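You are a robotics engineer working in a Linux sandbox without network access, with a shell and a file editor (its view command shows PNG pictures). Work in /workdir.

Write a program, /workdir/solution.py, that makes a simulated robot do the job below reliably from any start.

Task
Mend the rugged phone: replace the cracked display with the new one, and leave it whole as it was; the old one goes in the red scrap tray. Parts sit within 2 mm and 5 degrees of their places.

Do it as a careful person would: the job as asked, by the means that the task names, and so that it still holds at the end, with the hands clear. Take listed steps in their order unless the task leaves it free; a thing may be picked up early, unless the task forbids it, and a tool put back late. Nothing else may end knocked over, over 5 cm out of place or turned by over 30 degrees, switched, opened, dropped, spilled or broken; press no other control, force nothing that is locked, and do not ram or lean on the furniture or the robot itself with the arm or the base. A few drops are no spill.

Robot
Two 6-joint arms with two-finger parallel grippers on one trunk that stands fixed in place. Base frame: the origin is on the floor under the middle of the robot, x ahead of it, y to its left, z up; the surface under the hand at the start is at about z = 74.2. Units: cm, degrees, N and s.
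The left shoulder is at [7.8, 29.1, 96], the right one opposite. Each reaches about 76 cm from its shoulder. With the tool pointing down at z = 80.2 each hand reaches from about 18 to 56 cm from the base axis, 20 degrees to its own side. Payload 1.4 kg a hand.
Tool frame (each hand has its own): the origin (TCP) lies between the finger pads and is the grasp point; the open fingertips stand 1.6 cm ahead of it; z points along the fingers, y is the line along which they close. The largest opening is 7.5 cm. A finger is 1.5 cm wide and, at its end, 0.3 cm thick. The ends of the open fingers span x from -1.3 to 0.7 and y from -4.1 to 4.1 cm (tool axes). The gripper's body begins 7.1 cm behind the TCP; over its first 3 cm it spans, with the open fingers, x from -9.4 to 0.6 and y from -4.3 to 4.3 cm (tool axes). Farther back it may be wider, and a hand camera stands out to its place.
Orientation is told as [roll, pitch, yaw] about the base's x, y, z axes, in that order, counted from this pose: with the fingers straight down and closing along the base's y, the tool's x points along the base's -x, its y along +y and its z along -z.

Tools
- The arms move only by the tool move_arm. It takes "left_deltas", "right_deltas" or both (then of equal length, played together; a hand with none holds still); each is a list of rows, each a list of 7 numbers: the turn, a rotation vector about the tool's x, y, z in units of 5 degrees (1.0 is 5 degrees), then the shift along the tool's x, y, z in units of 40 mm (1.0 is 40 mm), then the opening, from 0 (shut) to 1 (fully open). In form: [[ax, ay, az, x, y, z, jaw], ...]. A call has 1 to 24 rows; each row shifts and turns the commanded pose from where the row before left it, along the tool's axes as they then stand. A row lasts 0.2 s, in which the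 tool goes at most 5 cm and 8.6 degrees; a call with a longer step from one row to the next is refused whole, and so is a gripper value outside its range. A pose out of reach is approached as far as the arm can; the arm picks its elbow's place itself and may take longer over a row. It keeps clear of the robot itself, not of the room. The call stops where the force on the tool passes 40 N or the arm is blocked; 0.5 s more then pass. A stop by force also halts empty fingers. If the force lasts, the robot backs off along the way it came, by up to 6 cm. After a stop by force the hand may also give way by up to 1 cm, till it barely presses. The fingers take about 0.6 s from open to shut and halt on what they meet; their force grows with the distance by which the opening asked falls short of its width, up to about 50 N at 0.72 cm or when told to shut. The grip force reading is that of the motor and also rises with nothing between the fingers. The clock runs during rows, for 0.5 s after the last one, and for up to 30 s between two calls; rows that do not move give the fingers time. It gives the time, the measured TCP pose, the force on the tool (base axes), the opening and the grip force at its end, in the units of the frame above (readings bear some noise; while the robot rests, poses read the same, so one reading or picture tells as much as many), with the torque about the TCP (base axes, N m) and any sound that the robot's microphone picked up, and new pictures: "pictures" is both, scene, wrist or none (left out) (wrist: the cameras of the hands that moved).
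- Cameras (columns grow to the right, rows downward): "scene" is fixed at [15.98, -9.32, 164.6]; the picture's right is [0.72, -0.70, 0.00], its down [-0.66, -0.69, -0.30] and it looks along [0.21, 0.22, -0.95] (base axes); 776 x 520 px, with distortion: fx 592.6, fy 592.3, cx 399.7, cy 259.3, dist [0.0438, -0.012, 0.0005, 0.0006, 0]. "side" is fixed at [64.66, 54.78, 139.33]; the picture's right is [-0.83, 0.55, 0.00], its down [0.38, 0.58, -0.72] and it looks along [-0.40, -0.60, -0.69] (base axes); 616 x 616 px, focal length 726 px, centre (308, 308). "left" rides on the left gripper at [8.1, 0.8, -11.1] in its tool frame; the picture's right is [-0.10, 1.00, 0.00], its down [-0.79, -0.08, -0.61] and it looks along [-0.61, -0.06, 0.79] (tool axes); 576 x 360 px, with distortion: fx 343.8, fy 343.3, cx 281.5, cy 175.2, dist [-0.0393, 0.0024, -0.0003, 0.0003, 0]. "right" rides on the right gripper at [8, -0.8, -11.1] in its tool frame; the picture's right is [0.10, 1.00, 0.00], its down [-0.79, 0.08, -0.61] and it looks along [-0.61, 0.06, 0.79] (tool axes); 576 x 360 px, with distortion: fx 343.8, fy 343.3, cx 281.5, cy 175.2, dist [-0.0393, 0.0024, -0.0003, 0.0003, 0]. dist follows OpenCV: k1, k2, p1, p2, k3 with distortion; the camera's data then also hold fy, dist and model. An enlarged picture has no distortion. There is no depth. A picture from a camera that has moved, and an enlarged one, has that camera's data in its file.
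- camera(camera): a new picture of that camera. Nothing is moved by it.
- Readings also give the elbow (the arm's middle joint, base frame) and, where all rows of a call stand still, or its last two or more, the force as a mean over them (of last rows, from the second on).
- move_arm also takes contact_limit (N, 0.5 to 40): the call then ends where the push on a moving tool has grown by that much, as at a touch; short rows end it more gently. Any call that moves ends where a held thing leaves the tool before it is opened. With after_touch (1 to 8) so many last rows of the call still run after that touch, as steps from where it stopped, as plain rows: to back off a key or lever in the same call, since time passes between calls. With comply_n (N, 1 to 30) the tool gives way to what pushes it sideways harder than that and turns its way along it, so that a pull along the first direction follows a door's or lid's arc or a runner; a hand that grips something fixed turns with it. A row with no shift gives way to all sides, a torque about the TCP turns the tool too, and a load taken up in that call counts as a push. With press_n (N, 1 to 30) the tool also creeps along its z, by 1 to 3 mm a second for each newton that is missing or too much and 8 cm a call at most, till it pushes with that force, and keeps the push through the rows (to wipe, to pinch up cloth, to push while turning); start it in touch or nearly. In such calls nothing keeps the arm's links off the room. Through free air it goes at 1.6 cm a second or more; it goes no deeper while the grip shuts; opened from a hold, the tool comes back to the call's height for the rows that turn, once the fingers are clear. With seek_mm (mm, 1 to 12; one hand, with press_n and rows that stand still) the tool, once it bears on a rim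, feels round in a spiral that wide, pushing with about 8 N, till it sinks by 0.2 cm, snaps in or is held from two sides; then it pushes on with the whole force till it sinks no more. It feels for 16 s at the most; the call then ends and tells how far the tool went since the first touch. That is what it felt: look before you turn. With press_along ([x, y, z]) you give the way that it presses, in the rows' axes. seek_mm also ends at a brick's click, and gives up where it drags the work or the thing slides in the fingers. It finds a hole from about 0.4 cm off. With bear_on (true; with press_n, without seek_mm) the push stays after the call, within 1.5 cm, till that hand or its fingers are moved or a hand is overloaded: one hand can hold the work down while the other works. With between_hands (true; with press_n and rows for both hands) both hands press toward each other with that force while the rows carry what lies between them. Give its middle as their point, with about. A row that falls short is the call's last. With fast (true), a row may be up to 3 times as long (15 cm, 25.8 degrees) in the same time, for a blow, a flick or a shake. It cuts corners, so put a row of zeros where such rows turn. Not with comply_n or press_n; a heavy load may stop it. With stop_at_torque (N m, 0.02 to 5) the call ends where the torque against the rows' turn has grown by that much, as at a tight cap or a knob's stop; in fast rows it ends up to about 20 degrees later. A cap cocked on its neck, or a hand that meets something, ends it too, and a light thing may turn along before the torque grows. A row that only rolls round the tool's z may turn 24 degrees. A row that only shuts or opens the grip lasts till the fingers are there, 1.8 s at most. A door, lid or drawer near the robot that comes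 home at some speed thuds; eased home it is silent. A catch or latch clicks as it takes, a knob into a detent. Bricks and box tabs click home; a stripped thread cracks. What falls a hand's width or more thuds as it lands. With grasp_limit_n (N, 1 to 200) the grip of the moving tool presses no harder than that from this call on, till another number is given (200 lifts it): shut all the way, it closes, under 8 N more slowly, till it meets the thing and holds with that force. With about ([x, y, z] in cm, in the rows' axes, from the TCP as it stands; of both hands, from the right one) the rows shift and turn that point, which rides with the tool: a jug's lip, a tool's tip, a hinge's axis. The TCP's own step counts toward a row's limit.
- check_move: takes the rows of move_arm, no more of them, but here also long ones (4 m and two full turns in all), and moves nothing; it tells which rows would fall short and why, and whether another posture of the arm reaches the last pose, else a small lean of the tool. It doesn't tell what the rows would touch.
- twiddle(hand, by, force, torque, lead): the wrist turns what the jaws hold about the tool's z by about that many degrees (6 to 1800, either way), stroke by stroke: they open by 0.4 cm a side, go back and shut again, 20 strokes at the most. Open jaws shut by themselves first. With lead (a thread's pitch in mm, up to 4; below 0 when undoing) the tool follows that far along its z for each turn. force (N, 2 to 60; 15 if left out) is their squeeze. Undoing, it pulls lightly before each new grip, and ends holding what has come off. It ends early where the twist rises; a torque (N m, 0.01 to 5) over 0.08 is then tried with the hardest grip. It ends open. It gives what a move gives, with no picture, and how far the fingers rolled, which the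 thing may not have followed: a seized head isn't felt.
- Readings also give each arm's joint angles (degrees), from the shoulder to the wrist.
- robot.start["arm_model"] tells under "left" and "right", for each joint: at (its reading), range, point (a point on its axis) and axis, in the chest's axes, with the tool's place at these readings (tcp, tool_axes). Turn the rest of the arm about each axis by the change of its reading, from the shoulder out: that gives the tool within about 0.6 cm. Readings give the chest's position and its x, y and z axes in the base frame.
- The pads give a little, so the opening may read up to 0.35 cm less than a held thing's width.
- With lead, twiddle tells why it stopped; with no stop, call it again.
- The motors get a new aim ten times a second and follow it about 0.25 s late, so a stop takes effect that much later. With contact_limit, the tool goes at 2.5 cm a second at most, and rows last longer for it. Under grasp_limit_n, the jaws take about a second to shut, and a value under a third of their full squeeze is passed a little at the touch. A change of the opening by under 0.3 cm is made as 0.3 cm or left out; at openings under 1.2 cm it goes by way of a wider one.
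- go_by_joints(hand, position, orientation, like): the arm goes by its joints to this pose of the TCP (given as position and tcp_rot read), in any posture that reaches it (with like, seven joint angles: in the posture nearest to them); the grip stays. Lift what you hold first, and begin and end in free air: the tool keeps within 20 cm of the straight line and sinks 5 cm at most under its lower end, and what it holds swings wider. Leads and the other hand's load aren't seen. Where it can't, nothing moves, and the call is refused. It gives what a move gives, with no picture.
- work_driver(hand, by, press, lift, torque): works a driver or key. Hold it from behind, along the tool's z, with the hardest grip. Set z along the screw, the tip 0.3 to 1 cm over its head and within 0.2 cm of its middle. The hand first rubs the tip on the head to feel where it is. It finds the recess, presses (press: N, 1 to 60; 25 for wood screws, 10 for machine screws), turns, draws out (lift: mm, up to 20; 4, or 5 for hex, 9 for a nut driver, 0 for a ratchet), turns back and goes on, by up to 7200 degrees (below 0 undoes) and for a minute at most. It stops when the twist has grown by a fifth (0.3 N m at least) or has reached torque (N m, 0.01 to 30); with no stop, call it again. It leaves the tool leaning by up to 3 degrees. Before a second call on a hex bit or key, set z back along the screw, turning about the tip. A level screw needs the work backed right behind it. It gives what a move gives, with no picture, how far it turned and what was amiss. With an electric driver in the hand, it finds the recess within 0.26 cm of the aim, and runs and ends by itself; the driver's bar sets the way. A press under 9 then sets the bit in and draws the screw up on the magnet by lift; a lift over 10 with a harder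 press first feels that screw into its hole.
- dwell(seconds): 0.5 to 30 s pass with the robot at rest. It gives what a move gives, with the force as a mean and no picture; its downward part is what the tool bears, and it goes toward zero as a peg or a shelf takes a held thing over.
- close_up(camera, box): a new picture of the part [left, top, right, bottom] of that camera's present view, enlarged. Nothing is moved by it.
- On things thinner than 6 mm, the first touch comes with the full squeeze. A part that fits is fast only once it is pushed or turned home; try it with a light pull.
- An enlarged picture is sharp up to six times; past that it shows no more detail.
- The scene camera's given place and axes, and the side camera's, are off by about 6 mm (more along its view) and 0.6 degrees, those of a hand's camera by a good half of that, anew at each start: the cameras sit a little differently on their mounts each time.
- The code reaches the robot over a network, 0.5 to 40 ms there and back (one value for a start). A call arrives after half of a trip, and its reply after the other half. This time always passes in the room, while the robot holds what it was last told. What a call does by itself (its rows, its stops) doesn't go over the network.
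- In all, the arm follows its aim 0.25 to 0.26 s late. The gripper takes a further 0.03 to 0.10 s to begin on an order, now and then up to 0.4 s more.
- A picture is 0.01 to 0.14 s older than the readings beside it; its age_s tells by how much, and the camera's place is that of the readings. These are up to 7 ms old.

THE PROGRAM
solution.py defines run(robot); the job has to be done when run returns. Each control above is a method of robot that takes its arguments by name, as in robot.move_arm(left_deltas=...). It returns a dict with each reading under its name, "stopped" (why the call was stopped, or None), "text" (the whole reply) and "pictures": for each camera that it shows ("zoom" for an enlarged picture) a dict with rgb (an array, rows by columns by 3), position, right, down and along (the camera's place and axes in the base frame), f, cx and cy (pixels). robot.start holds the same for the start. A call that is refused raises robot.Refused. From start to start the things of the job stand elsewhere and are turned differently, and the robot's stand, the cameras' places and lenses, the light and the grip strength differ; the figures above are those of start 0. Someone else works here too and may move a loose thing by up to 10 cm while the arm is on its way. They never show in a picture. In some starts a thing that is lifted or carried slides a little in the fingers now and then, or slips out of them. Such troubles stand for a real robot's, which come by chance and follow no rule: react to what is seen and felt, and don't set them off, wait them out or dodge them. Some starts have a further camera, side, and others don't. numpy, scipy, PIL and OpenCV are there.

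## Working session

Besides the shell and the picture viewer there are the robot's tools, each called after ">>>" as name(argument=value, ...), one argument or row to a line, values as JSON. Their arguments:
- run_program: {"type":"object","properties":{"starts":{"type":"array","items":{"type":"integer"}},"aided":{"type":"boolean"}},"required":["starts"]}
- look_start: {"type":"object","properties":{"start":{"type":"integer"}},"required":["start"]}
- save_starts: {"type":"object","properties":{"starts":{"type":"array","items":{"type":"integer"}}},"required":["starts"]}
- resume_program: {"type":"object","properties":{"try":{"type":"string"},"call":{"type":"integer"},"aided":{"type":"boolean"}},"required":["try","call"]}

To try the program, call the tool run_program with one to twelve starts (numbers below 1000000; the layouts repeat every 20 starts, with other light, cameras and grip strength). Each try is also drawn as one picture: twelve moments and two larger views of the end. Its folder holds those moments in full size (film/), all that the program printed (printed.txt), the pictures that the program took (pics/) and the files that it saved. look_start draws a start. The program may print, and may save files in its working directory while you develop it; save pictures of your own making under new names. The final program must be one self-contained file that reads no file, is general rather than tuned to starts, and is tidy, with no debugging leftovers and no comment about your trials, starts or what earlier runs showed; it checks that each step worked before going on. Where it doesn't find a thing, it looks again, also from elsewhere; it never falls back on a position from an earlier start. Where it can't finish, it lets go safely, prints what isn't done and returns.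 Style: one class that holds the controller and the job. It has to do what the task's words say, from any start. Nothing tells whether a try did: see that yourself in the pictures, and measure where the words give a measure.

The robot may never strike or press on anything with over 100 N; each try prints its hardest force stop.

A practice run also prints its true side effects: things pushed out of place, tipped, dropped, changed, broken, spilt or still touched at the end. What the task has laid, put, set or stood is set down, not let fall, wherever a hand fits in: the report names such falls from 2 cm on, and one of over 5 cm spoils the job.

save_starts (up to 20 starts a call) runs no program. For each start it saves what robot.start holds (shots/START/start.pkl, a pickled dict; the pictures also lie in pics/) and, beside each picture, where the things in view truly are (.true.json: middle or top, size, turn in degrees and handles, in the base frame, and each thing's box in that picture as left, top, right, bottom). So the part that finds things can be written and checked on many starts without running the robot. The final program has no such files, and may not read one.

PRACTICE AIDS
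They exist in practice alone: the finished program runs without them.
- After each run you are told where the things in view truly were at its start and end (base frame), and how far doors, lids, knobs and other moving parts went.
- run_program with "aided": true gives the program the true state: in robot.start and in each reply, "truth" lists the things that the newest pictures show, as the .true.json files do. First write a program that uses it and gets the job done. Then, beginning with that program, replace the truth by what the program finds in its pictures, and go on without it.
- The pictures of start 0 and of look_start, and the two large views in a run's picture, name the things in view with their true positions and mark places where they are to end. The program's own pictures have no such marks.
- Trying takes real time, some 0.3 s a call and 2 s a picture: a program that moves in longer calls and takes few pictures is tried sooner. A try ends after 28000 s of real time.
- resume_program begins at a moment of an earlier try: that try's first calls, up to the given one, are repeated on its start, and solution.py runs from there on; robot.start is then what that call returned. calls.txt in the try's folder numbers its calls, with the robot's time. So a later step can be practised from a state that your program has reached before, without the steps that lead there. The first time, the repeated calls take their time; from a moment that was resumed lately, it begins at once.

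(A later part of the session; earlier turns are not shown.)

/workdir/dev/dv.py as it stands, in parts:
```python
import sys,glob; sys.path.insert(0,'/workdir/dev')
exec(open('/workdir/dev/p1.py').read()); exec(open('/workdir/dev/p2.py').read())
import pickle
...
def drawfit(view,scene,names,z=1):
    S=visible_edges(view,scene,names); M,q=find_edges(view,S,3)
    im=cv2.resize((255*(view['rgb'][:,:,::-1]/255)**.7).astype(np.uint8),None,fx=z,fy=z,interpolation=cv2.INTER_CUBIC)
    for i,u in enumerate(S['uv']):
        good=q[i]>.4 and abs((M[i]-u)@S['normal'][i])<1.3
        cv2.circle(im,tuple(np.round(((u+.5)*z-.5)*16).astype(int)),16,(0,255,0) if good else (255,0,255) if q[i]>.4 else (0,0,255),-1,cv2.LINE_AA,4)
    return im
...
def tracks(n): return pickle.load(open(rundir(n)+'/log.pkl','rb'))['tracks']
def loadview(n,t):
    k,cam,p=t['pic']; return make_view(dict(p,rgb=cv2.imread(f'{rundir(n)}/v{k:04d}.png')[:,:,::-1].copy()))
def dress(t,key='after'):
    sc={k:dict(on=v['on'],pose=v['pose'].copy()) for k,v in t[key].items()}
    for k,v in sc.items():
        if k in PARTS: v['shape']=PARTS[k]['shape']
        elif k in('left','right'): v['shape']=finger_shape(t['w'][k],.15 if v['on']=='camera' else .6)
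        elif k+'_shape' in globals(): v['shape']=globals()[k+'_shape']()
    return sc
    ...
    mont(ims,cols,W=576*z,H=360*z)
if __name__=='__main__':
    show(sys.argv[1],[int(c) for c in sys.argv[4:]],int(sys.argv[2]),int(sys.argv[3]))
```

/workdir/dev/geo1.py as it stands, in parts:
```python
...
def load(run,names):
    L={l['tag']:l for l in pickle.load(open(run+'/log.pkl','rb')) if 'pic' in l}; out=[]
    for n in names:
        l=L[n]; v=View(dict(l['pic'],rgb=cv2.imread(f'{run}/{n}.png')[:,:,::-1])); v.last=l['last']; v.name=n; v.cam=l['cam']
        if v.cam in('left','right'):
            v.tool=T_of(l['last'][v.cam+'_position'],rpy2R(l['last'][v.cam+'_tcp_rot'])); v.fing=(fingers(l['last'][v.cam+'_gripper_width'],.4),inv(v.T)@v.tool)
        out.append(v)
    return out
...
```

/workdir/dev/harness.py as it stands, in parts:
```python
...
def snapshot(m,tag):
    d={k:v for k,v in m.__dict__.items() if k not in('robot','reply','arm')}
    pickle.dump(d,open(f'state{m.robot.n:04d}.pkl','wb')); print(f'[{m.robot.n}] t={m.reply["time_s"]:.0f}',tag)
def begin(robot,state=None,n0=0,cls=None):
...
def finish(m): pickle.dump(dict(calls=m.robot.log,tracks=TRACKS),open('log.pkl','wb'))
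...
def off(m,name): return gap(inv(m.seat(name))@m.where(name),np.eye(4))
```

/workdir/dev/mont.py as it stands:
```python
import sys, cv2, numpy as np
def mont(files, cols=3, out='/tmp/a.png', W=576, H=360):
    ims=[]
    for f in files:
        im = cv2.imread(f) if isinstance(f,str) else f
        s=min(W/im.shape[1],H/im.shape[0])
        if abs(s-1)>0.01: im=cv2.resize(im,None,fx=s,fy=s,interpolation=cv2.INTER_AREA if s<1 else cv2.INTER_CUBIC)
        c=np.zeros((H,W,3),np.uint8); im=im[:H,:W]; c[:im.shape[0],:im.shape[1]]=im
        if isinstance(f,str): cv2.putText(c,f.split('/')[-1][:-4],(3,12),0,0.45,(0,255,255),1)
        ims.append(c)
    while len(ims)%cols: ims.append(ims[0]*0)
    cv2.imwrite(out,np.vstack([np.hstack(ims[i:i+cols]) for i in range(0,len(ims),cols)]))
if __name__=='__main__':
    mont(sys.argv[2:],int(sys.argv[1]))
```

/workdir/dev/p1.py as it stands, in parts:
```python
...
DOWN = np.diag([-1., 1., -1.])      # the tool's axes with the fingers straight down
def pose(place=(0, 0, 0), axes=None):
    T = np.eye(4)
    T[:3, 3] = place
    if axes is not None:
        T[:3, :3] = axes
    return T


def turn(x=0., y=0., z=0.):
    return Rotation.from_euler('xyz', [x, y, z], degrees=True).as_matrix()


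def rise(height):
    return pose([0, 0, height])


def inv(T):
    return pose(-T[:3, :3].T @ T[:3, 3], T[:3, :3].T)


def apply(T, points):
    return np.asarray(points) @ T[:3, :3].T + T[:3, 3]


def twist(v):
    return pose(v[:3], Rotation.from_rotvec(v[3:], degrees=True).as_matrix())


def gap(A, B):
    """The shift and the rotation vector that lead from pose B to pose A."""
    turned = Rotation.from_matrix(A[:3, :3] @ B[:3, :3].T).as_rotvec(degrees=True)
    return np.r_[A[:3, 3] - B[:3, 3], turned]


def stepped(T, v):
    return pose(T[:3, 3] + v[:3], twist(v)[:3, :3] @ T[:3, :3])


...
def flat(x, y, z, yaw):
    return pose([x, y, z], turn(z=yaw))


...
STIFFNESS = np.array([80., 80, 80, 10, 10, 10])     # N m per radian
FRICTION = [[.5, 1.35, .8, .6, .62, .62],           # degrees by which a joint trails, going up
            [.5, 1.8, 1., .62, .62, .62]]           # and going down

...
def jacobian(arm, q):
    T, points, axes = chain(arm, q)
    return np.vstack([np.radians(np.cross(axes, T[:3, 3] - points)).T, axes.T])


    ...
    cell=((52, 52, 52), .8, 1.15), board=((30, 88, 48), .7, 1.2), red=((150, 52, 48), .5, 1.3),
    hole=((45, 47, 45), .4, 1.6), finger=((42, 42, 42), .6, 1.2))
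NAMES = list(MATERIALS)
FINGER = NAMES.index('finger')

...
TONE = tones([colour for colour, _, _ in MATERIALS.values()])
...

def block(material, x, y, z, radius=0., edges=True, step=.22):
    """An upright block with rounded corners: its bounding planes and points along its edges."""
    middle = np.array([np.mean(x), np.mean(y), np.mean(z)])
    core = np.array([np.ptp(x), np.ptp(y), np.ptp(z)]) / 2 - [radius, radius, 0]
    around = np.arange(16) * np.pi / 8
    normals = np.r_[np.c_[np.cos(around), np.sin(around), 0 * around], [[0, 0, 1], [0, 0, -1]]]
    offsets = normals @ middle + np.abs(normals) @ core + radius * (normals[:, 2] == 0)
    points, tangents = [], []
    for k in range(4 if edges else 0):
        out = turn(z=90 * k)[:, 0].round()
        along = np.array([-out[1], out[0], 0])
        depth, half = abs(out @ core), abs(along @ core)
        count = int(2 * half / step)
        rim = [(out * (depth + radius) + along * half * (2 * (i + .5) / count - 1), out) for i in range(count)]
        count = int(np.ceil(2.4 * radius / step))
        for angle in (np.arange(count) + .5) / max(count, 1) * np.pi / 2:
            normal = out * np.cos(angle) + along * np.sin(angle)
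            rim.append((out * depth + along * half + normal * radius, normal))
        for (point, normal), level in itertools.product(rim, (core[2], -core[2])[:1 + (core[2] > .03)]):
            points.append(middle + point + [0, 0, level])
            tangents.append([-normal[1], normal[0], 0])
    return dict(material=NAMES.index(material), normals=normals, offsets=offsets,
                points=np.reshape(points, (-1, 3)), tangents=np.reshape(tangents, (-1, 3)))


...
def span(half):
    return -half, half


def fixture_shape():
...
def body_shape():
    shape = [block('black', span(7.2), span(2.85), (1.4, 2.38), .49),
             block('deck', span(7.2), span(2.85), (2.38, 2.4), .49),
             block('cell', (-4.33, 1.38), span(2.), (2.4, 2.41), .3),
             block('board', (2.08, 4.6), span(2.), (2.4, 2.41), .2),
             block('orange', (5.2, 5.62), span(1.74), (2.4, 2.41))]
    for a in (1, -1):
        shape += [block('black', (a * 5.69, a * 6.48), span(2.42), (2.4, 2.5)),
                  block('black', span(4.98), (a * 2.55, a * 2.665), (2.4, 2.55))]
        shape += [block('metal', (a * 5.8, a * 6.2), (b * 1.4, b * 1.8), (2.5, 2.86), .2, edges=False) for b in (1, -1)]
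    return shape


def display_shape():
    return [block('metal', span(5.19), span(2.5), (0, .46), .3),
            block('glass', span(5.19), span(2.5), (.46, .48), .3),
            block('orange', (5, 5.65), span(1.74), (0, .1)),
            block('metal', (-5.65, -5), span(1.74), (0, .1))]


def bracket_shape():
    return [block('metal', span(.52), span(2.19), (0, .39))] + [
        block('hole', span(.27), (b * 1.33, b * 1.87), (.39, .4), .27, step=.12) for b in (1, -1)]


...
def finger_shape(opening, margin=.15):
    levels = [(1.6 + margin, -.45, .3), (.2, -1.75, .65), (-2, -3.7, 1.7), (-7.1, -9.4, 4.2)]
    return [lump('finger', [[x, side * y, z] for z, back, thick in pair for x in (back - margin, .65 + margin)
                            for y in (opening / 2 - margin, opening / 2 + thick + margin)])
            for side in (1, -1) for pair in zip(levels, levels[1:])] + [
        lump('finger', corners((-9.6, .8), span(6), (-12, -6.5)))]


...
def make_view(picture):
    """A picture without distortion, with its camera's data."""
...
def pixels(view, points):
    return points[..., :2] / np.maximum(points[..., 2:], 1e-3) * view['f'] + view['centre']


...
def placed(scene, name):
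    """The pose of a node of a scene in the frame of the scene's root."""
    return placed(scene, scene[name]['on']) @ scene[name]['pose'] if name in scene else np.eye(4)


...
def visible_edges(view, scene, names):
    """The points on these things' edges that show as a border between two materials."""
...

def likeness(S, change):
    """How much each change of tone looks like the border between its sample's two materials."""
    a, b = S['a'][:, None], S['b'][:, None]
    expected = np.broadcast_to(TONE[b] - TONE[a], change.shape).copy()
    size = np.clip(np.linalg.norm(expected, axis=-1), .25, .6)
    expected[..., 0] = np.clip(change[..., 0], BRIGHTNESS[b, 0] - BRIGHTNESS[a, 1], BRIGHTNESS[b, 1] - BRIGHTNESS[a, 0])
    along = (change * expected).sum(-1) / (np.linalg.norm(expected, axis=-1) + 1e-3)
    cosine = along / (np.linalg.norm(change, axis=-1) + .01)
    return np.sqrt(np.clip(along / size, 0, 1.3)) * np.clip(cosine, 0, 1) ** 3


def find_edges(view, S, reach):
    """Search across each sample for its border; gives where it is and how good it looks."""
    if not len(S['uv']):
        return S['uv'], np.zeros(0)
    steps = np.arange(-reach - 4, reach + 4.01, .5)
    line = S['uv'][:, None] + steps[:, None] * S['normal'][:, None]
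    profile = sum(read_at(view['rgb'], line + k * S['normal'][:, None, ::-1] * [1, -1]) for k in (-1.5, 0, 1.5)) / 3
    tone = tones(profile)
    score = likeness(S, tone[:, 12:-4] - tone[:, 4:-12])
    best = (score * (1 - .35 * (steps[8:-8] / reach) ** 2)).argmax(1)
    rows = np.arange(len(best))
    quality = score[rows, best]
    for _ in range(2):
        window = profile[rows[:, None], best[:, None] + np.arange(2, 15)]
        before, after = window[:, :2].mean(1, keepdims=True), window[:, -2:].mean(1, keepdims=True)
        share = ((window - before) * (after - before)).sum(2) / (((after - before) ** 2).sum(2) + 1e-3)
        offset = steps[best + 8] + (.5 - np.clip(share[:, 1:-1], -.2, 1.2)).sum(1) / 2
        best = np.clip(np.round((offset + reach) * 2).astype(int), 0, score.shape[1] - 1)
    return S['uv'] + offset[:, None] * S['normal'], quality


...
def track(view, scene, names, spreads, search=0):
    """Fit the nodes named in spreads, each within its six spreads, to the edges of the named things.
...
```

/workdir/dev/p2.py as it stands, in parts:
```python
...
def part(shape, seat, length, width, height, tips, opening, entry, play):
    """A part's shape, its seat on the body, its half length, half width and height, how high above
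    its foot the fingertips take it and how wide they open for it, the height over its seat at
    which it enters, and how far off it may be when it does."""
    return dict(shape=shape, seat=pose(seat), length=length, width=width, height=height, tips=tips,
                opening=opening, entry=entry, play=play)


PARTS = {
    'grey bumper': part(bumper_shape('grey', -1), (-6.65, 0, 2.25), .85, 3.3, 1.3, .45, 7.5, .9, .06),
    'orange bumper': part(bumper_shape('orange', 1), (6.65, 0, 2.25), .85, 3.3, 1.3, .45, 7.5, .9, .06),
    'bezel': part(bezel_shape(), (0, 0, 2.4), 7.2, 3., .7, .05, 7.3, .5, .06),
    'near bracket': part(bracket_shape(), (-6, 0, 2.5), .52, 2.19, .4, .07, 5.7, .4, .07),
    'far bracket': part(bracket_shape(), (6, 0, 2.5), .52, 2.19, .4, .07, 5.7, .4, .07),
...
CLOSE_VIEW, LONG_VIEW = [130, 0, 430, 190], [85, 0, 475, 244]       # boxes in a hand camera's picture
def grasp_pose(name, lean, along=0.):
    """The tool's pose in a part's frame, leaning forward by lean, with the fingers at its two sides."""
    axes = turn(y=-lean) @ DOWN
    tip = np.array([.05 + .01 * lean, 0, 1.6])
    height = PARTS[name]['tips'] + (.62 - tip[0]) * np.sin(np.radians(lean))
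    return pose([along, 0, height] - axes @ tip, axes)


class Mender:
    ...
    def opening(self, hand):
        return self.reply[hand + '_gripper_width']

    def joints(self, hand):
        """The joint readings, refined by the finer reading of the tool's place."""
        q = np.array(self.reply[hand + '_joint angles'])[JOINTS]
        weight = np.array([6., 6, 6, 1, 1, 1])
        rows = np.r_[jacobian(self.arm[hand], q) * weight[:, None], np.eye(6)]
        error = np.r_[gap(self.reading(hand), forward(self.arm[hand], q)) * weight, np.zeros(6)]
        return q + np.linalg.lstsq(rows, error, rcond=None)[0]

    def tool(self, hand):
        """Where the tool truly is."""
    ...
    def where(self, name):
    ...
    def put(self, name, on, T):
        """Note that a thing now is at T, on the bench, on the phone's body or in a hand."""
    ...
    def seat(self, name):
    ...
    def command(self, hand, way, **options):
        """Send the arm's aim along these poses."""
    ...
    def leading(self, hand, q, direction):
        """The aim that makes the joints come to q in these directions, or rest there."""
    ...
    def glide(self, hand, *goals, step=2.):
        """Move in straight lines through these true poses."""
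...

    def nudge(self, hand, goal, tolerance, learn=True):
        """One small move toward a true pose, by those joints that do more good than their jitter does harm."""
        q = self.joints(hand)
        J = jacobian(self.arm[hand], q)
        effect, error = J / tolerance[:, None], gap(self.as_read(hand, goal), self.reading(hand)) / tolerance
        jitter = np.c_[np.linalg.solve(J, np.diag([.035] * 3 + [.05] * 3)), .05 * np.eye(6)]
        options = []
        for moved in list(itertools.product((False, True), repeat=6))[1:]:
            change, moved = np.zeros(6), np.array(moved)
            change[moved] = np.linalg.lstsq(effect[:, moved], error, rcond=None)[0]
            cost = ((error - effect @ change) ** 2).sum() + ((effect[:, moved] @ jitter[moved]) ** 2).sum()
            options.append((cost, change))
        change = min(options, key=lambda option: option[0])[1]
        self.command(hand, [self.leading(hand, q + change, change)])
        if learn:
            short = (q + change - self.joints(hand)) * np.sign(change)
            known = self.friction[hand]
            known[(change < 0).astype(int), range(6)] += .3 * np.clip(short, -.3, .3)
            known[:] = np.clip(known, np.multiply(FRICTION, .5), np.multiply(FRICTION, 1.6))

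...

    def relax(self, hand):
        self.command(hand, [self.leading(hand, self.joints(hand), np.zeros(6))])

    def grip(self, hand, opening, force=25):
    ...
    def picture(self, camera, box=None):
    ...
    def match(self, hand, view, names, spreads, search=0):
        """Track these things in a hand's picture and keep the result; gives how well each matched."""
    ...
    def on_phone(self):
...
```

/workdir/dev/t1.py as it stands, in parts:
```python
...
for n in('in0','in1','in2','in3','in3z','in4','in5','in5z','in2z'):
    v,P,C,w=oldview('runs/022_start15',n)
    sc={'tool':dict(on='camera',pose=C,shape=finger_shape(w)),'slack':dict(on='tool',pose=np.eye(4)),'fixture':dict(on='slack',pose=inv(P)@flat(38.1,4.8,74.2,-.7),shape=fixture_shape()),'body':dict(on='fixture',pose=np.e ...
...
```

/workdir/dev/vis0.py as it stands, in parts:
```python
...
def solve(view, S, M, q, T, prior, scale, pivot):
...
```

View /tmp/a.png

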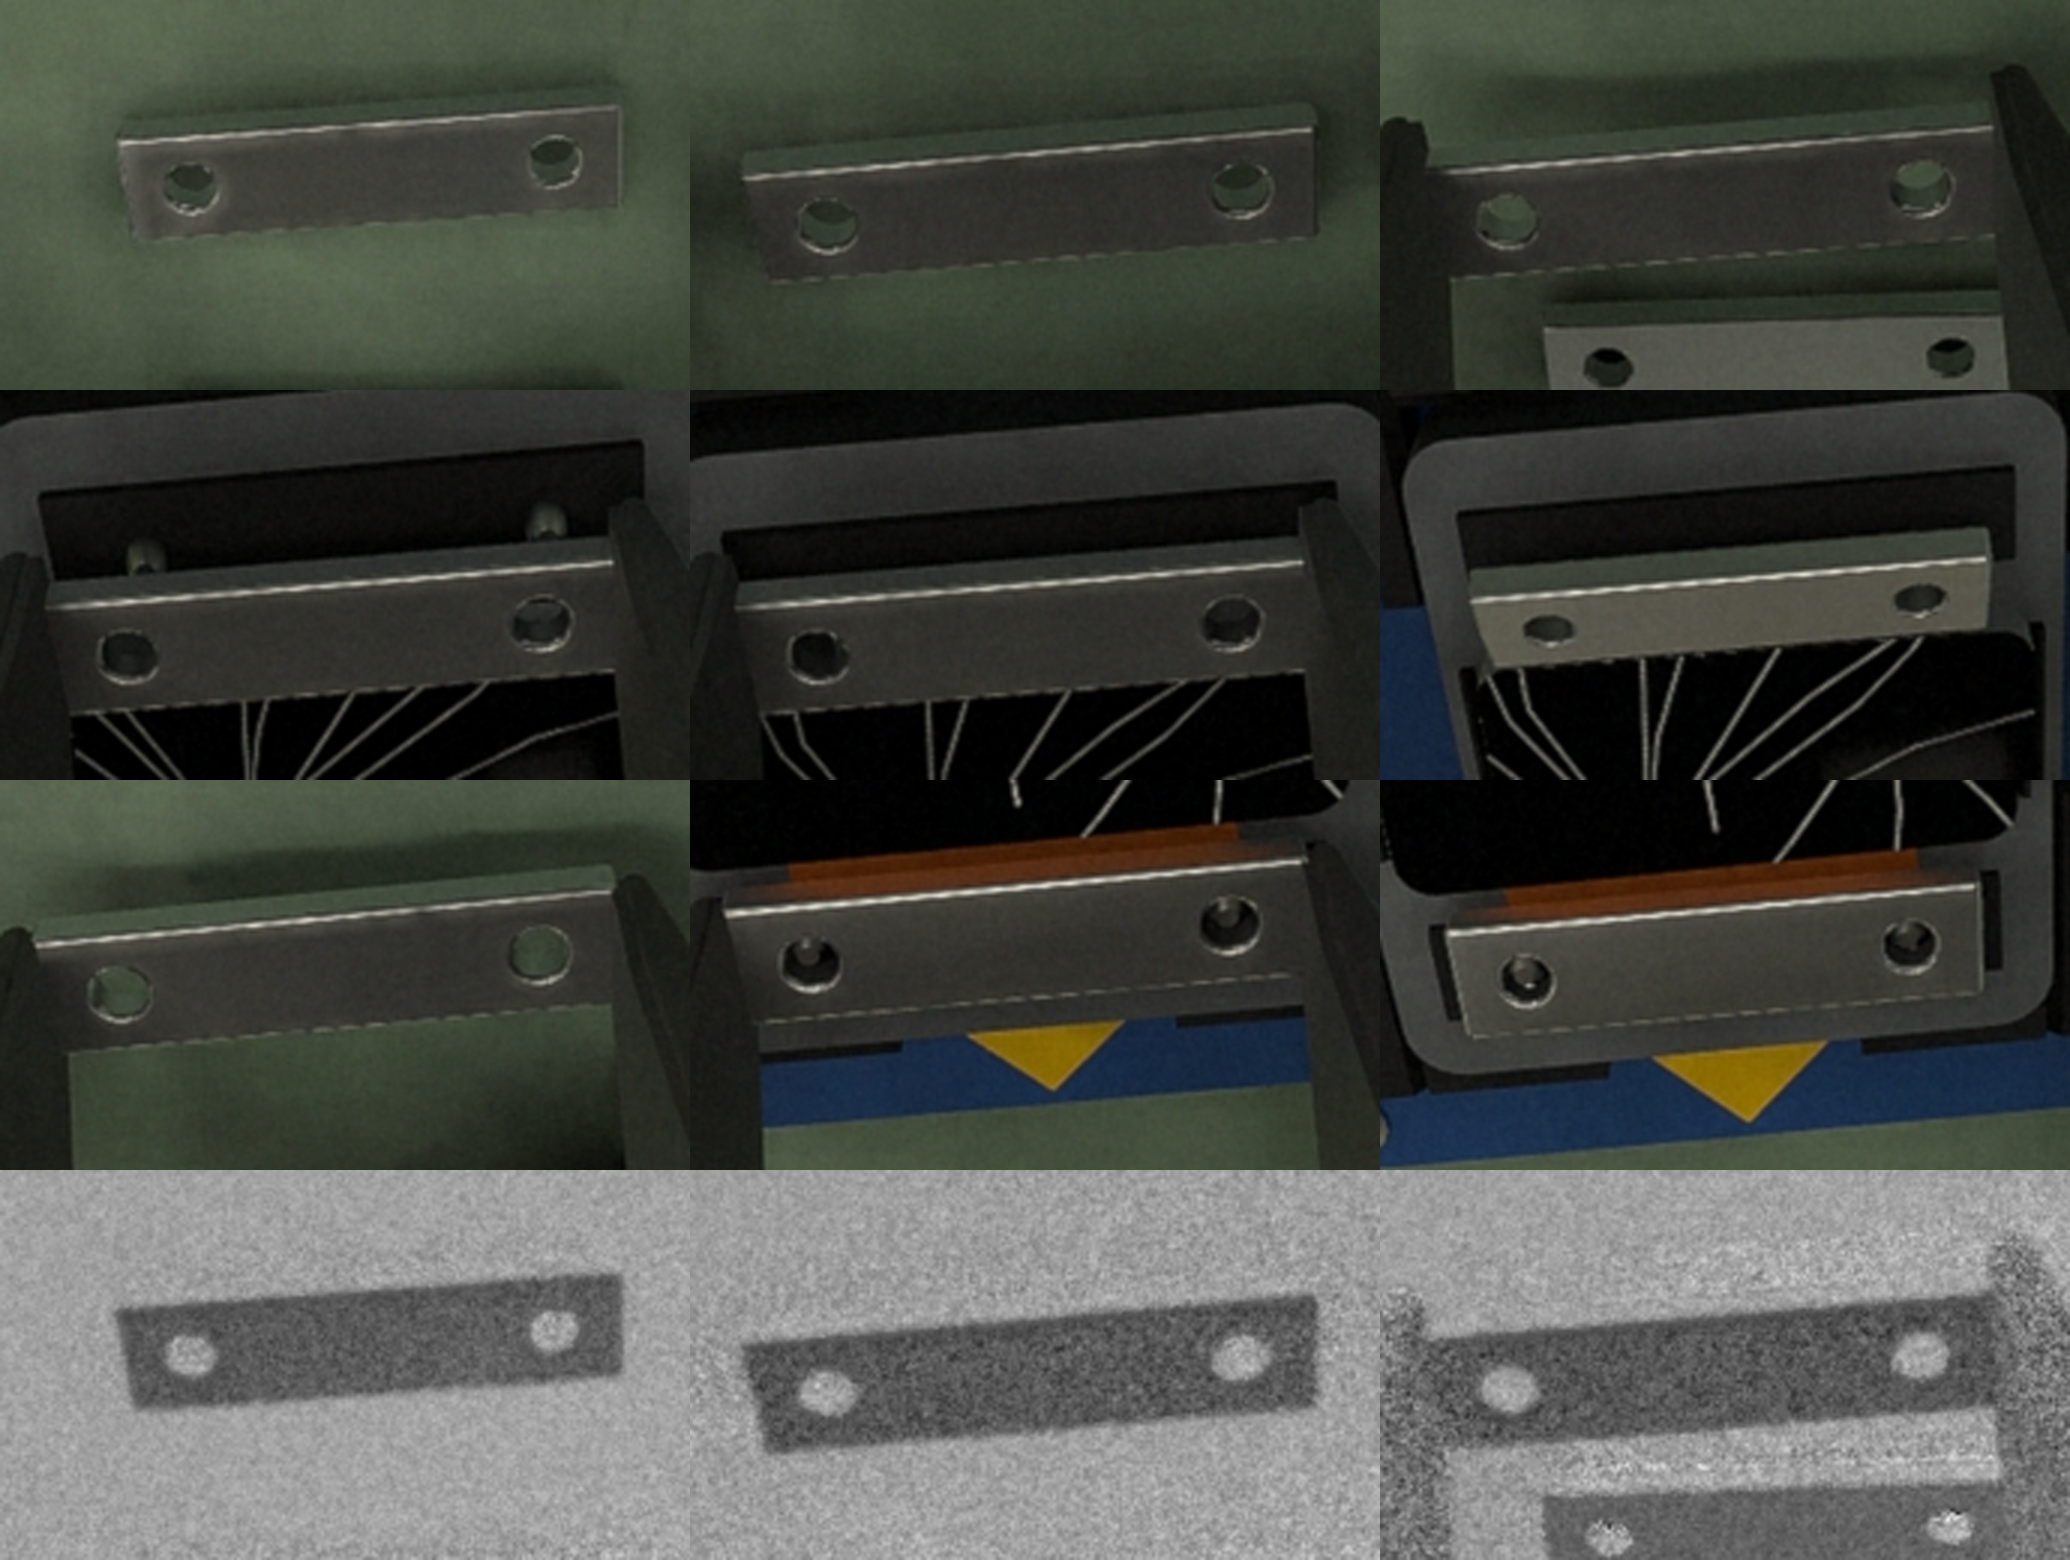

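```bash
cd /workdir; python3 - <<'EOF'
s=open('dev/p1.py').read()
s=s.replace('''    return [block('metal', span(5.19), span(2.5), (0, .46), .3),''','''    return [block('metal', span(5.19), span(2.5), (0, .46), .3, edges=False),''')
s=s.replace('''    return [block('metal', span(.52), span(2.19), (0, .39))] + [
        block('hole', span(.27), (b * 1.33, b * 1.87), (.39, .4), .27, step=.12) for b in (1, -1)]''','''    """Only the top face, since the polished sides mirror their surroundings."""
    return [block('metal', span(.52), span(2.19), (.37, .39), step=.15)] + [
        block('mat', span(.25), (b * 1.35, b * 1.85), (.39, .4), .25, step=.12) for b in (1, -1)]''')
s=s.replace('''    hole=((45, 47, 45), .4, 1.6), finger=((42, 42, 42), .6, 1.2))''','''    finger=((42, 42, 42), .6, 1.2))''')
s=s.replace('''FINGER = NAMES.index('finger')''','''MAT, METAL, FINGER = (NAMES.index(name) for name in ('mat', 'metal', 'finger'))''')
s=s.replace('''def likeness(S, change):
    """How much each change of tone looks like the border between its sample's two materials."""
    a, b = S['a'][:, None], S['b'][:, None]
    expected = np.broadcast_to(TONE[b] - TONE[a], change.shape).copy()
    size = np.clip(np.linalg.norm(expected, axis=-1), .25, .6)
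''','''def by_tint(S):
    """The samples between metal and mat, which differ in tint but not reliably in brightness."""
    return ((np.minimum(S['a'], S['b']) == MAT) & (np.maximum(S['a'], S['b']) == METAL))[:, None, None]


def likeness(S, change):
    """How much each change of tone looks like the border between its sample's two materials."""
    a, b = S['a'][:, None], S['b'][:, None]
    change = np.where(by_tint(S), change * [0, 2, 1], change)
    expected = np.broadcast_to(TONE[b] - TONE[a], change.shape).copy()
    size = np.clip(np.linalg.norm(expected, axis=-1), .25, .6)
''')
s=s.replace('''    quality = score[rows, best]
    for _ in range(2):''','''    quality = score[rows, best]
    profile = np.where(by_tint(S), 100 * tone * [0, 1, 0], profile)
    for _ in range(2):''')
s=s.replace("(a * 5.69, a * 6.48), span(2.42)","(a * 5.69, a * 6.72), span(2.42)")
s=s.replace("shape += [block('metal', (a * 5.8, a * 6.2), (b * 1.4, b * 1.8), (2.5, 2.86), .2, edges=False) for b in (1, -1)]","shape += [block('metal', (a * 5.85, a * 6.15), (b * 1.45, b * 1.75), (2.5, 2.86), .15, edges=False)\n                  for b in (1, -1)]")
open('dev/p1.py','w').write(s)
EOF
cat > dev/resid.py <<'EOF'
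from dv import *
from collections import defaultdict
def gather(view,sc,names,G):
    S=visible_edges(view,sc,names); M,q=find_edges(view,S,6); miss=((M-S['uv'])*S['normal']).sum(1)
    for name in names:
        sh=sc[name]['shape']; P=np.concatenate([s['points'] for s in sh]); T=np.concatenate([s['tangents'] for s in sh]); I=np.concatenate([[i]*len(s['points']) for i,s in enumerate(sh)])
        X=placed(sc,name)
        for k in np.where(S['name']==name)[0]:
            j=np.abs(P-S['points'][k]).sum(1).argmin(); out=np.array([T[j,1],-T[j,0],0])
            ax=np.abs(out).argmax(); g=((pixels(view,apply(X,P[j]+.01*out))-S['uv'][k])@S['normal'][k])/.01
            key=(name,int(I[j]),NAMES[sh[int(I[j])]['material']],('xy'[ax]+('+' if out[ax]>0 else '-')+f'{P[j,ax]:6.2f}') if abs(out[ax])>.999 else 'corner',f'z{P[j,2]:.2f}',NAMES[S['a'][k]]+'/'+NAMES[S['b'][k]])
            G[key].append((miss[k]/g,q[k]))
def report(G,minn=25,thr=.02):
    for k in sorted(G):
        a=np.array(G[k]); ok=a[:,1]>.4
        if len(a)<minn: continue
        med=np.median(a[ok,0]) if ok.any() else 0; mad=np.median(np.abs(a[ok,0]-med))*1.5 if ok.any() else 0
        if abs(med)>thr or ok.mean()<.7 or mad>.04: print(*k,f'n={len(a)} ok={ok.mean():.2f} out={med:+.3f} ±{mad:.3f}')
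def retrack(n,calls=None,G=None):
    T=tracks(n); out={}
    for c in dict.fromkeys(t['pic'][0] for t in T):
        if calls and c not in calls: continue
        ts=[t for t in T if t['pic'][0]==c]; v=loadview(n,ts[0]); sc=dress(ts[-1]); names=list(dict.fromkeys(sum([list(t['names']) for t in ts],[])))
        out[c]=(v,sc,names,ts)
    return out
if __name__=='__main__':
    G=defaultdict(list)
    for n in('in0','in1','in2','in3','in3z','in4','in5','in5z','in2z','in0z','in1z'):
        v,P,C,w=oldview('runs/022_start15',n)
        sc={'tool':dict(on='camera',pose=C,shape=finger_shape(w)),'slack':dict(on='tool',pose=np.eye(4)),'fixture':dict(on='slack',pose=inv(P)@flat(38.1,4.8,74.2,-.7),shape=fixture_shape()),'body':dict(on='fixture',pose=np.eye(4),shape=body_shape())}
        r=track(v,sc,['fixture','body'],dict(slack=[1,1,1,3,3,3],body=[.07,.07,.01,.05,.05,.5]),60)
        if r['body'][1]>.6: gather(v,sc,['fixture','body'],G)
    report(G,10)
EOF
cat >> dev/dv.py <<'EOF'
def oldview(run,name):
    l=[l for l in pickle.load(open(run+'/log.pkl','rb')) if l['tag']==name][0]
    v=make_view(dict(l['pic'],rgb=cv2.imread(f'{run}/{name}.png')[:,:,::-1].copy())); h=l['cam']
    P=pose(l['last'][h+'_position'],turn(*l['last'][h+'_tcp_rot'])@DOWN)
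    return v,P,l['cal'],l['last'][h+'_gripper_width']
EOF
python3 dev/resid.py
cat > /tmp/t.py <<'EOF'
import sys; sys.path.insert(0,'/workdir/dev')
from resid import *
ims=[]; G=defaultdict(list)
for c,(v,sc,names,ts) in retrack(27,(342,346,359,363,424,429,435,439)).items():
    sc=dress(ts[0],'before'); r=track(v,sc,ts[0]['names'],ts[0]['spreads'],max(30,ts[0]['search'])); print(c,r); ims.append(drawfit(v,sc,names)); gather(v,sc,names[:1],G)
mont(ims); report(G,10,0)
EOF
rm -f /tmp/a.png; python3 /tmp/t.py
```

```text
body 0 black corner z1.40 black/blue n=14 ok=0.64 out=-0.006 ±0.003
body 0 black x+  7.20 z2.38 deck/blue n=19 ok=0.95 out=+0.022 ±0.028
body 1 deck x+  7.20 z2.40 deck/blue n=16 ok=1.00 out=+0.023 ±0.042
body 2 cell corner z2.41 cell/deck n=72 ok=0.97 out=+0.000 ±0.051
body 2 cell x- -4.33 z2.41 cell/deck n=73 ok=0.82 out=+0.176 ±0.011
body 4 orange x-  5.20 z2.41 orange/deck n=74 ok=1.00 out=-0.023 ±0.005
body 5 black x+  6.72 z2.40 black/deck n=36 ok=0.61 out=-0.152 ±0.003
body 5 black x+  6.72 z2.50 black/deck n=91 ok=0.73 out=-0.143 ±0.027
body 6 black y-  2.55 z2.40 black/deck n=117 ok=1.00 out=+0.021 ±0.004
body 9 black x- -6.72 z2.40 black/deck n=83 ok=0.53 out=-0.163 ±0.003
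body 9 black x- -6.72 z2.50 black/deck n=61 ok=0.72 out=-0.157 ±0.012
fixture 0 blue corner z0.00 blue/mat n=11 ok=1.00 out=-0.148 ±0.045
fixture 0 blue y+  4.55 z0.00 blue/mat n=143 ok=1.00 out=-0.175 ±0.003
342 {'near bracket': (np.int64(110), np.float64(0.7727272727272727)), 'fixture': (np.int64(9), np.float64(1.0))}
346 {'near bracket': (np.int64(110), np.float64(0.7181818181818181)), 'fixture': (np.int64(4), np.float64(0.0))}
359 {'near bracket': (np.int64(110), np.float64(0.7545454545454545)), 'fixture': (np.int64(0), np.float64(0.0))}
363 {'near bracket': (np.int64(91), np.float64(0.7692307692307693))}
424 {'far bracket': (np.int64(110), np.float64(0.7818181818181819)), 'fixture': (np.int64(34), np.float64(1.0))}
429 {'far bracket': (np.int64(110), np.float64(0.8090909090909091)), 'fixture': (np.int64(22), np.float64(1.0))}
435 {'far bracket': (np.int64(110), np.float64(0.7636363636363637)), 'fixture': (np.int64(20), np.float64(1.0))}
439 {'far bracket': (np.int64(91), np.float64(0.7692307692307693))}
far bracket 0 metal x+  0.52 z0.39 metal/mat n=113 ok=1.00 out=-0.004 ±0.010
far bracket 0 metal x- -0.52 z0.39 metal/mat n=112 ok=1.00 out=-0.002 ±0.006
far bracket 0 metal y+  2.19 z0.39 metal/mat n=18 ok=1.00 out=-0.001 ±0.010
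far bracket 0 metal y- -2.19 z0.39 metal/mat n=18 ok=1.00 out=-0.011 ±0.019
far bracket 1 mat corner z0.40 mat/metal n=80 ok=1.00 out=-0.036 ±0.017
far bracket 2 mat corner z0.40 mat/metal n=80 ok=1.00 out=-0.043 ±0.030
near bracket 0 metal x+  0.52 z0.39 metal/mat n=113 ok=1.00 out=-0.002 ±0.014
near bracket 0 metal x- -0.52 z0.39 metal/mat n=112 ok=1.00 out=+0.000 ±0.007
near bracket 0 metal y+  2.19 z0.39 metal/mat n=15 ok=1.00 out=-0.007 ±0.004
near bracket 0 metal y- -2.19 z0.39 metal/mat n=18 ok=1.00 out=-0.001 ±0.006
near bracket 1 mat corner z0.40 mat/metal n=80 ok=1.00 out=-0.044 ±0.025
near bracket 2 mat corner z0.40 mat/metal n=80 ok=1.00 out=-0.037 ±0.021
```

View /tmp/a.png

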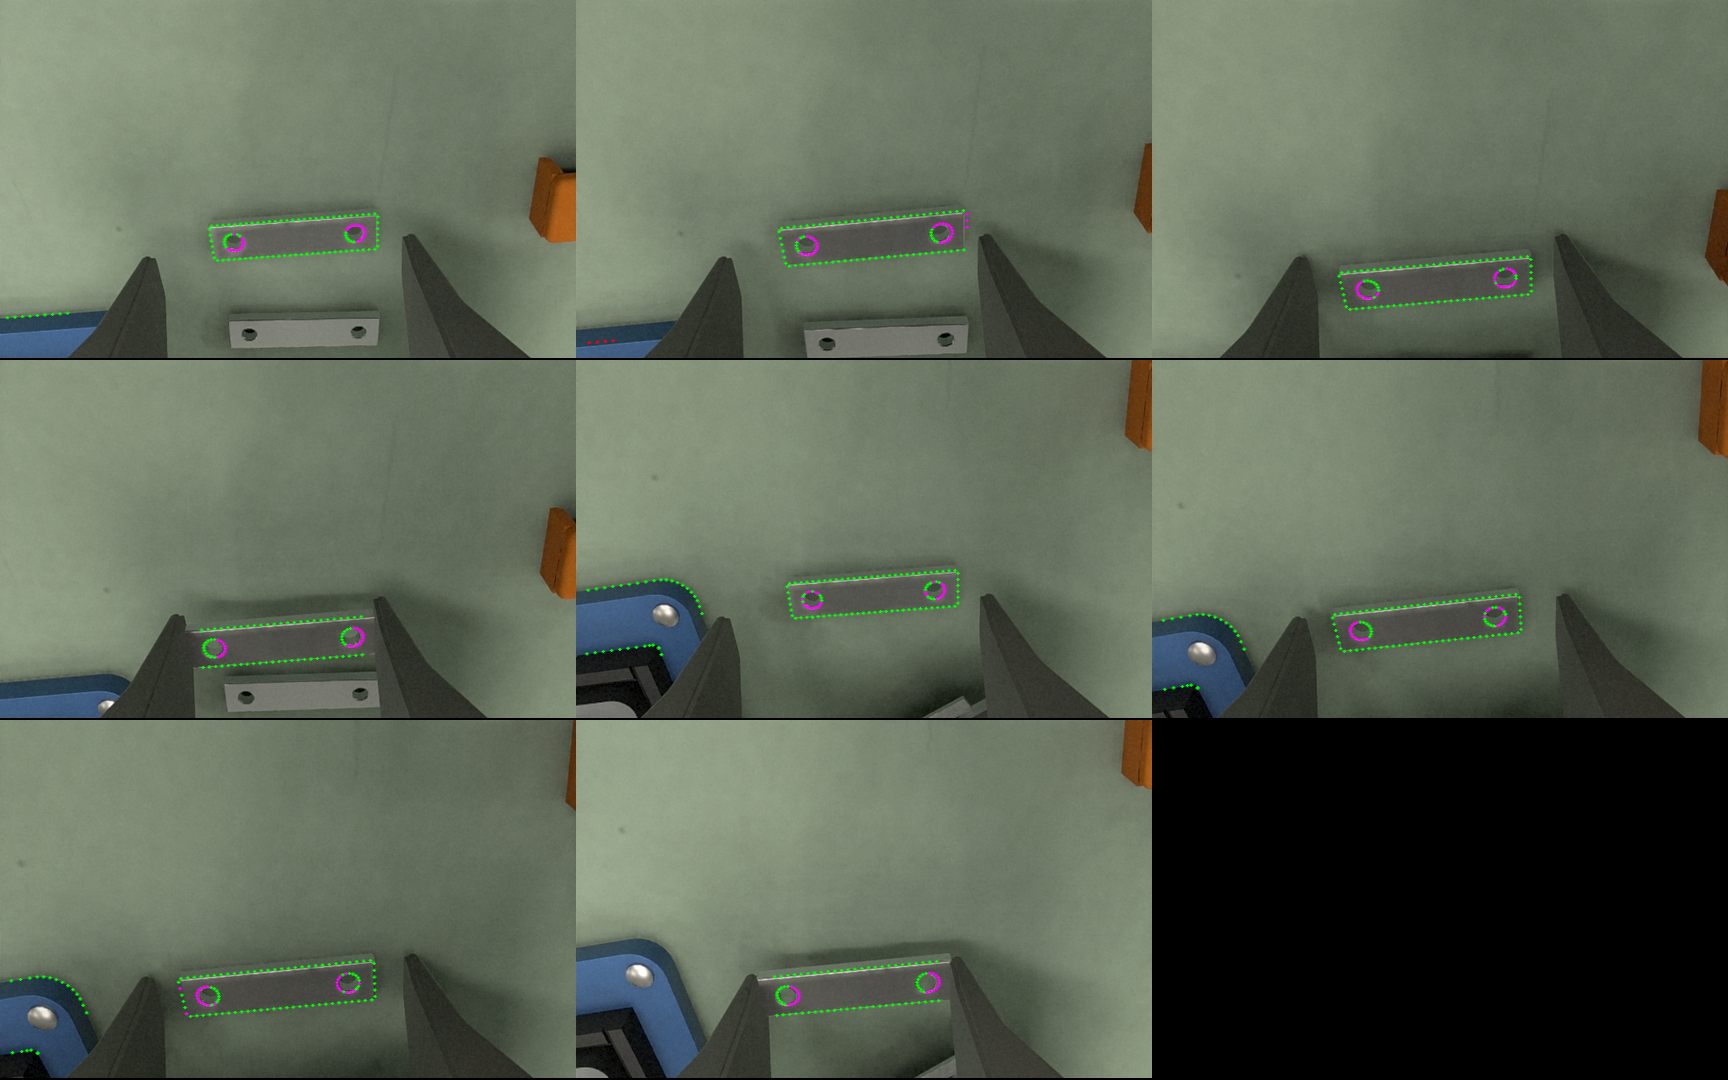

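```bash
cd /workdir; python3 - <<'EOF'
s=open('dev/p1.py').read()
s=s.replace("(a * 5.69, a * 6.72)","(a * 5.69, a * 6.56)").replace("(-4.33, 1.38)","(-4.5, 1.38)")
s=s.replace("block('mat', span(.25), (b * 1.35, b * 1.85), (.39, .4), .25, step=.12)","block('mat', span(.21), (b * 1.39, b * 1.81), (.39, .4), .21, step=.12)")
s=s.replace('''FRICTION = [[.5, 1.35, .8, .6, .62, .62],           # degrees by which a joint trails, going up
            [.5, 1.8, 1., .62, .62, .62]]           # and going down''','''FRICTION = [[.42, 1.25, .8, .66, .62, .55],         # degrees by which a joint trails, going up
            [.42, 1.8, .95, .66, .62, .58]]         # and going down''')
open('dev/p1.py','w').write(s)
s=open('dev/p2.py').read()
a=s.index('    def nudge(');b=s.index('    def relax(')
s=s[:a]+'''    def slant(self, hand):
        """How the tool moves when the shoulder alone lifts it by 1 cm."""
        column = jacobian(self.arm[hand], self.joints(hand))[:, 1]
        return column / column[2]

    def gauge(self, hand, tolerance):
        """The matrix that weighs a pose's error by these six tolerances. What is off sideways
        counts as it would be once the shoulder had put the height right."""
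        matrix = np.eye(6)
        matrix[:, 2] = -self.slant(hand)
        matrix[2, 2] = 1
        return matrix / np.array(tolerance)[:, None]

    def within(self, hand, goal, tolerance):
        return np.abs(self.gauge(hand, tolerance) @ gap(goal, self.tool(hand))).max() < 1

    def nudge(self, hand, goal, tolerance):
        """One small move toward a true pose, by those joints that do more good than their jitter does harm."""
        q, gauge = self.joints(hand), self.gauge(hand, tolerance)
        J = jacobian(self.arm[hand], q)
        effect, error = gauge @ J, gauge @ gap(goal, self.tool(hand))
        jitter = np.c_[np.linalg.solve(J, .04 * np.eye(6)), np.diag([.05, .1, .1, .05, .05, .05])]
        options = []
        for moved in list(itertools.product((False, True), repeat=6))[1:]:
            change, moved = np.zeros(6), np.array(moved)
            change[moved] = np.linalg.lstsq(effect[:, moved], error, rcond=None)[0]
            cost = ((error - effect @ change) ** 2).sum() + ((effect[:, moved] @ jitter[moved]) ** 2).sum()
            options.append((cost, change))
        change = min(options, key=lambda option: option[0])[1]
        self.command(hand, [self.leading(hand, q + .85 * change, change)] * 2)
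        made = (self.joints(hand) - q) * np.sign(change)
        short = np.where(made < .4 * np.abs(change), .3, np.clip(.85 * np.abs(change) - made, -.4, .3))
        known = self.friction[hand]
        known[(change < 0).astype(int), range(6)] += .2 * short * (change != 0)
        known[:] = np.clip(known, np.multiply(FRICTION, .6), np.multiply(FRICTION, 1.6))

    def settle(self, hand, goal, tolerance, tries=12):
        """Nudge the tool until it is within these six tolerances of a true pose."""
        for _ in range(tries):
            if self.within(hand, goal, tolerance):
                return
            self.nudge(hand, goal, tolerance)

    def lower(self, hand, height):
        """Sink to this height by the shoulder alone, so that the jitter of the other joints plays no part."""
        q = self.joints(hand)
        change = np.zeros(6)
        change[1] = (height - self.tool(hand)[2, 3]) / jacobian(self.arm[hand], q)[2, 1]
        count = int(abs(change[1]) / .3) + 1
        self.command(hand, [self.leading(hand, q + change * (i + 1) / count, change) for i in range(count)])

'''+s[b:]
open('dev/p2.py','w').write(s)
EOF
cat > dev/x1.py <<'EOF'
TOL=[.04,.04,.15,.6,.6,.3]
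ROUGH=[.12,.12,.2,1,1,1]
def look_part(m,h,name,box,search=0):
    v=m.picture(h,box); on=m.things[name]['on']
    if on=='bench': return m.match(h,v,[name,'fixture'],{'slack':[.2,.2,.3,.7,.7,.3] if search else [.1,.1,.1,.3,.3,.2],name:[1,1,1e-3,1e-2,1e-2,5]},search)
    return m.match(h,v,['fixture','body']+m.on_phone(),{'slack':[1,1,1,3,3,3] if search else [.2,.2,.2,.7,.7,.7],'body':[.05,.05,1e-3,1e-2,1e-2,.4],name:[.1,.1,.05,.5,.5,1]},search)
def take(m,h,name,along=0,lean=0,box=CLOSE_VIEW):
    G=grasp_pose(name,lean,along); goal=lambda z: rise(z)@m.where(name)@G; H=PARTS[name]['height']
    z=max(m.tool(h)[2,3],79.8); a=m.tool(h).copy(); a[2,3]=z; b=goal(0).copy(); b[2,3]=max(z,b[2,3]+2.5)
    m.glide(h,a,b,goal(2.5)); m.grip(h,PARTS[name]['opening'])
    r=look_part(m,h,name,box,60); print(' see',m.robot.n,sh(r),gap(m.where(name),np.eye(4)))
    m.glide(h,goal(H+.4),step=.7)
    r=look_part(m,h,name,box,20); print(' see',m.robot.n,sh(r),gap(m.tool(h),goal(0)))
    m.settle(h,goal(H+.3),ROUGH,4)
    m.glide(h,goal(0.03),step=.3); m.settle(h,goal(0),[.12,.15,.06,1,1,1.5],6); print(' down',m.robot.n,gap(m.tool(h),goal(0)))
    r=look_part(m,h,name,box); print(' see',m.robot.n,sh(r),gap(m.tool(h),goal(0)))
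    m.relax(h); m.grip(h,0); m.put(name,h,m.where(name))
    m.glide(h,rise(1.5)@m.tool(h),step=.5)
    r=m.match(h,m.picture(h,box),[name],{name:[.1,.15,.05,1,.5,2]},15); print(' held',m.robot.n,m.opening(h),sh(r),gap(m.things[name]['pose']@G,np.eye(4)))
def look_fit(m,h,name,box,search=0):
    v=m.picture(h,box)
    r=m.match(h,v,['fixture','body']+m.on_phone(),{'slack':[1,1,1,3,3,3] if search else [.2,.2,.2,.7,.7,.7],'body':[.05,.05,1e-3,1e-2,1e-2,.4]},search)
    keep=m.things[name]['pose']
    r.update(m.match(h,v,[name],{name:[.03,.02,.02,.1,.15,.15]})); r['d']=gap(inv(keep)@m.things[name]['pose'],np.eye(4)); m.things[name]['pose']=keep; return r
def sh(r): return ' '.join(f"{k.split()[0][:4]}:{v[0]}/{v[1]:.2f}" if k!='d' else f'd={v}' for k,v in r.items())
def carry(m,h,name,T):
    goal=T@inv(m.things[name]['pose']); a=m.tool(h).copy(); a[2,3]=b=max(a[2,3],goal[2,3]); c=goal.copy(); c[2,3]=b
    m.glide(h,a,c,goal)
def fit(m,h,name,d=np.zeros(6),box=CLOSE_VIEW,beyond=.25,first=True,aim=None):
    e=PARTS[name]['entry']; aim=e-.1 if aim is None else aim
    goal=lambda z: stepped(rise(aim)@m.seat(name)@twist(np.array(d,float))@inv(m.things[name]['pose']),m.slant(h)*(z-aim))
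    if first: carry(m,h,name,rise(e+1.2)@m.seat(name)); r=look_fit(m,h,name,box,50); print(' look',m.robot.n,sh(r),off(m,name))
    m.glide(h,goal(e+.35),step=.5)
    for i in range(4):
        m.settle(h,goal(e+.3),TOL)
        r=look_fit(m,h,name,box); print(' look',m.robot.n,sh(r),m.gauge(h,np.ones(6))@gap(m.tool(h),goal(e+.3)))
        if m.within(h,goal(e+.3),1.4*np.array(TOL)): break
    m.lower(h,goal(0)[2,3]); print(' low',m.robot.n,off(m,name))
    m.lower(h,goal(-beyond)[2,3]); print(' low',m.robot.n,off(m,name))
    r=look_fit(m,h,name,box); print(' look',m.robot.n,sh(r),off(m,name))
    return goal
def leave(m,h,name,box=CLOSE_VIEW):
    m.relax(h); m.put(name,'body',m.where(name)); m.grip(h,PARTS[name]['opening']); m.glide(h,rise(2)@m.tool(h),step=.7)
    r=look_part(m,h,name,box,20); print(' left',m.robot.n,sh(r),off(m,name)); snapshot(m,name)
EOF
cat > dev/e28.py <<'EOF'
def run(robot):
    m=begin(robot,'026_start15/state0339.pkl'); h='left'; m.friction[h]=np.array(FRICTION)
    try: go(m,h)
    finally: finish(m)
def go(m,h):
    for name,ds in(('near bracket',([.12,0,0,0,0,0],[0,.12,0,0,0,0],[-.12,0,0,0,0,0],[0]*6)),('far bracket',([-.17,0,0,0,0,0],[.17,0,0,0,0,0],[0]*6))):
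        take(m,h,name)
        for i,d in enumerate(ds): print(name,d); fit(m,h,name,d,first=i==0)
        leave(m,h,name)
    take(m,h,'bezel',-4,box=LONG_VIEW); snapshot(m,'bezel held')
EOF
cat dev/p1.py dev/p2.py dev/harness.py dev/x1.py dev/e28.py > solution.py
```

```text
(no output)
```

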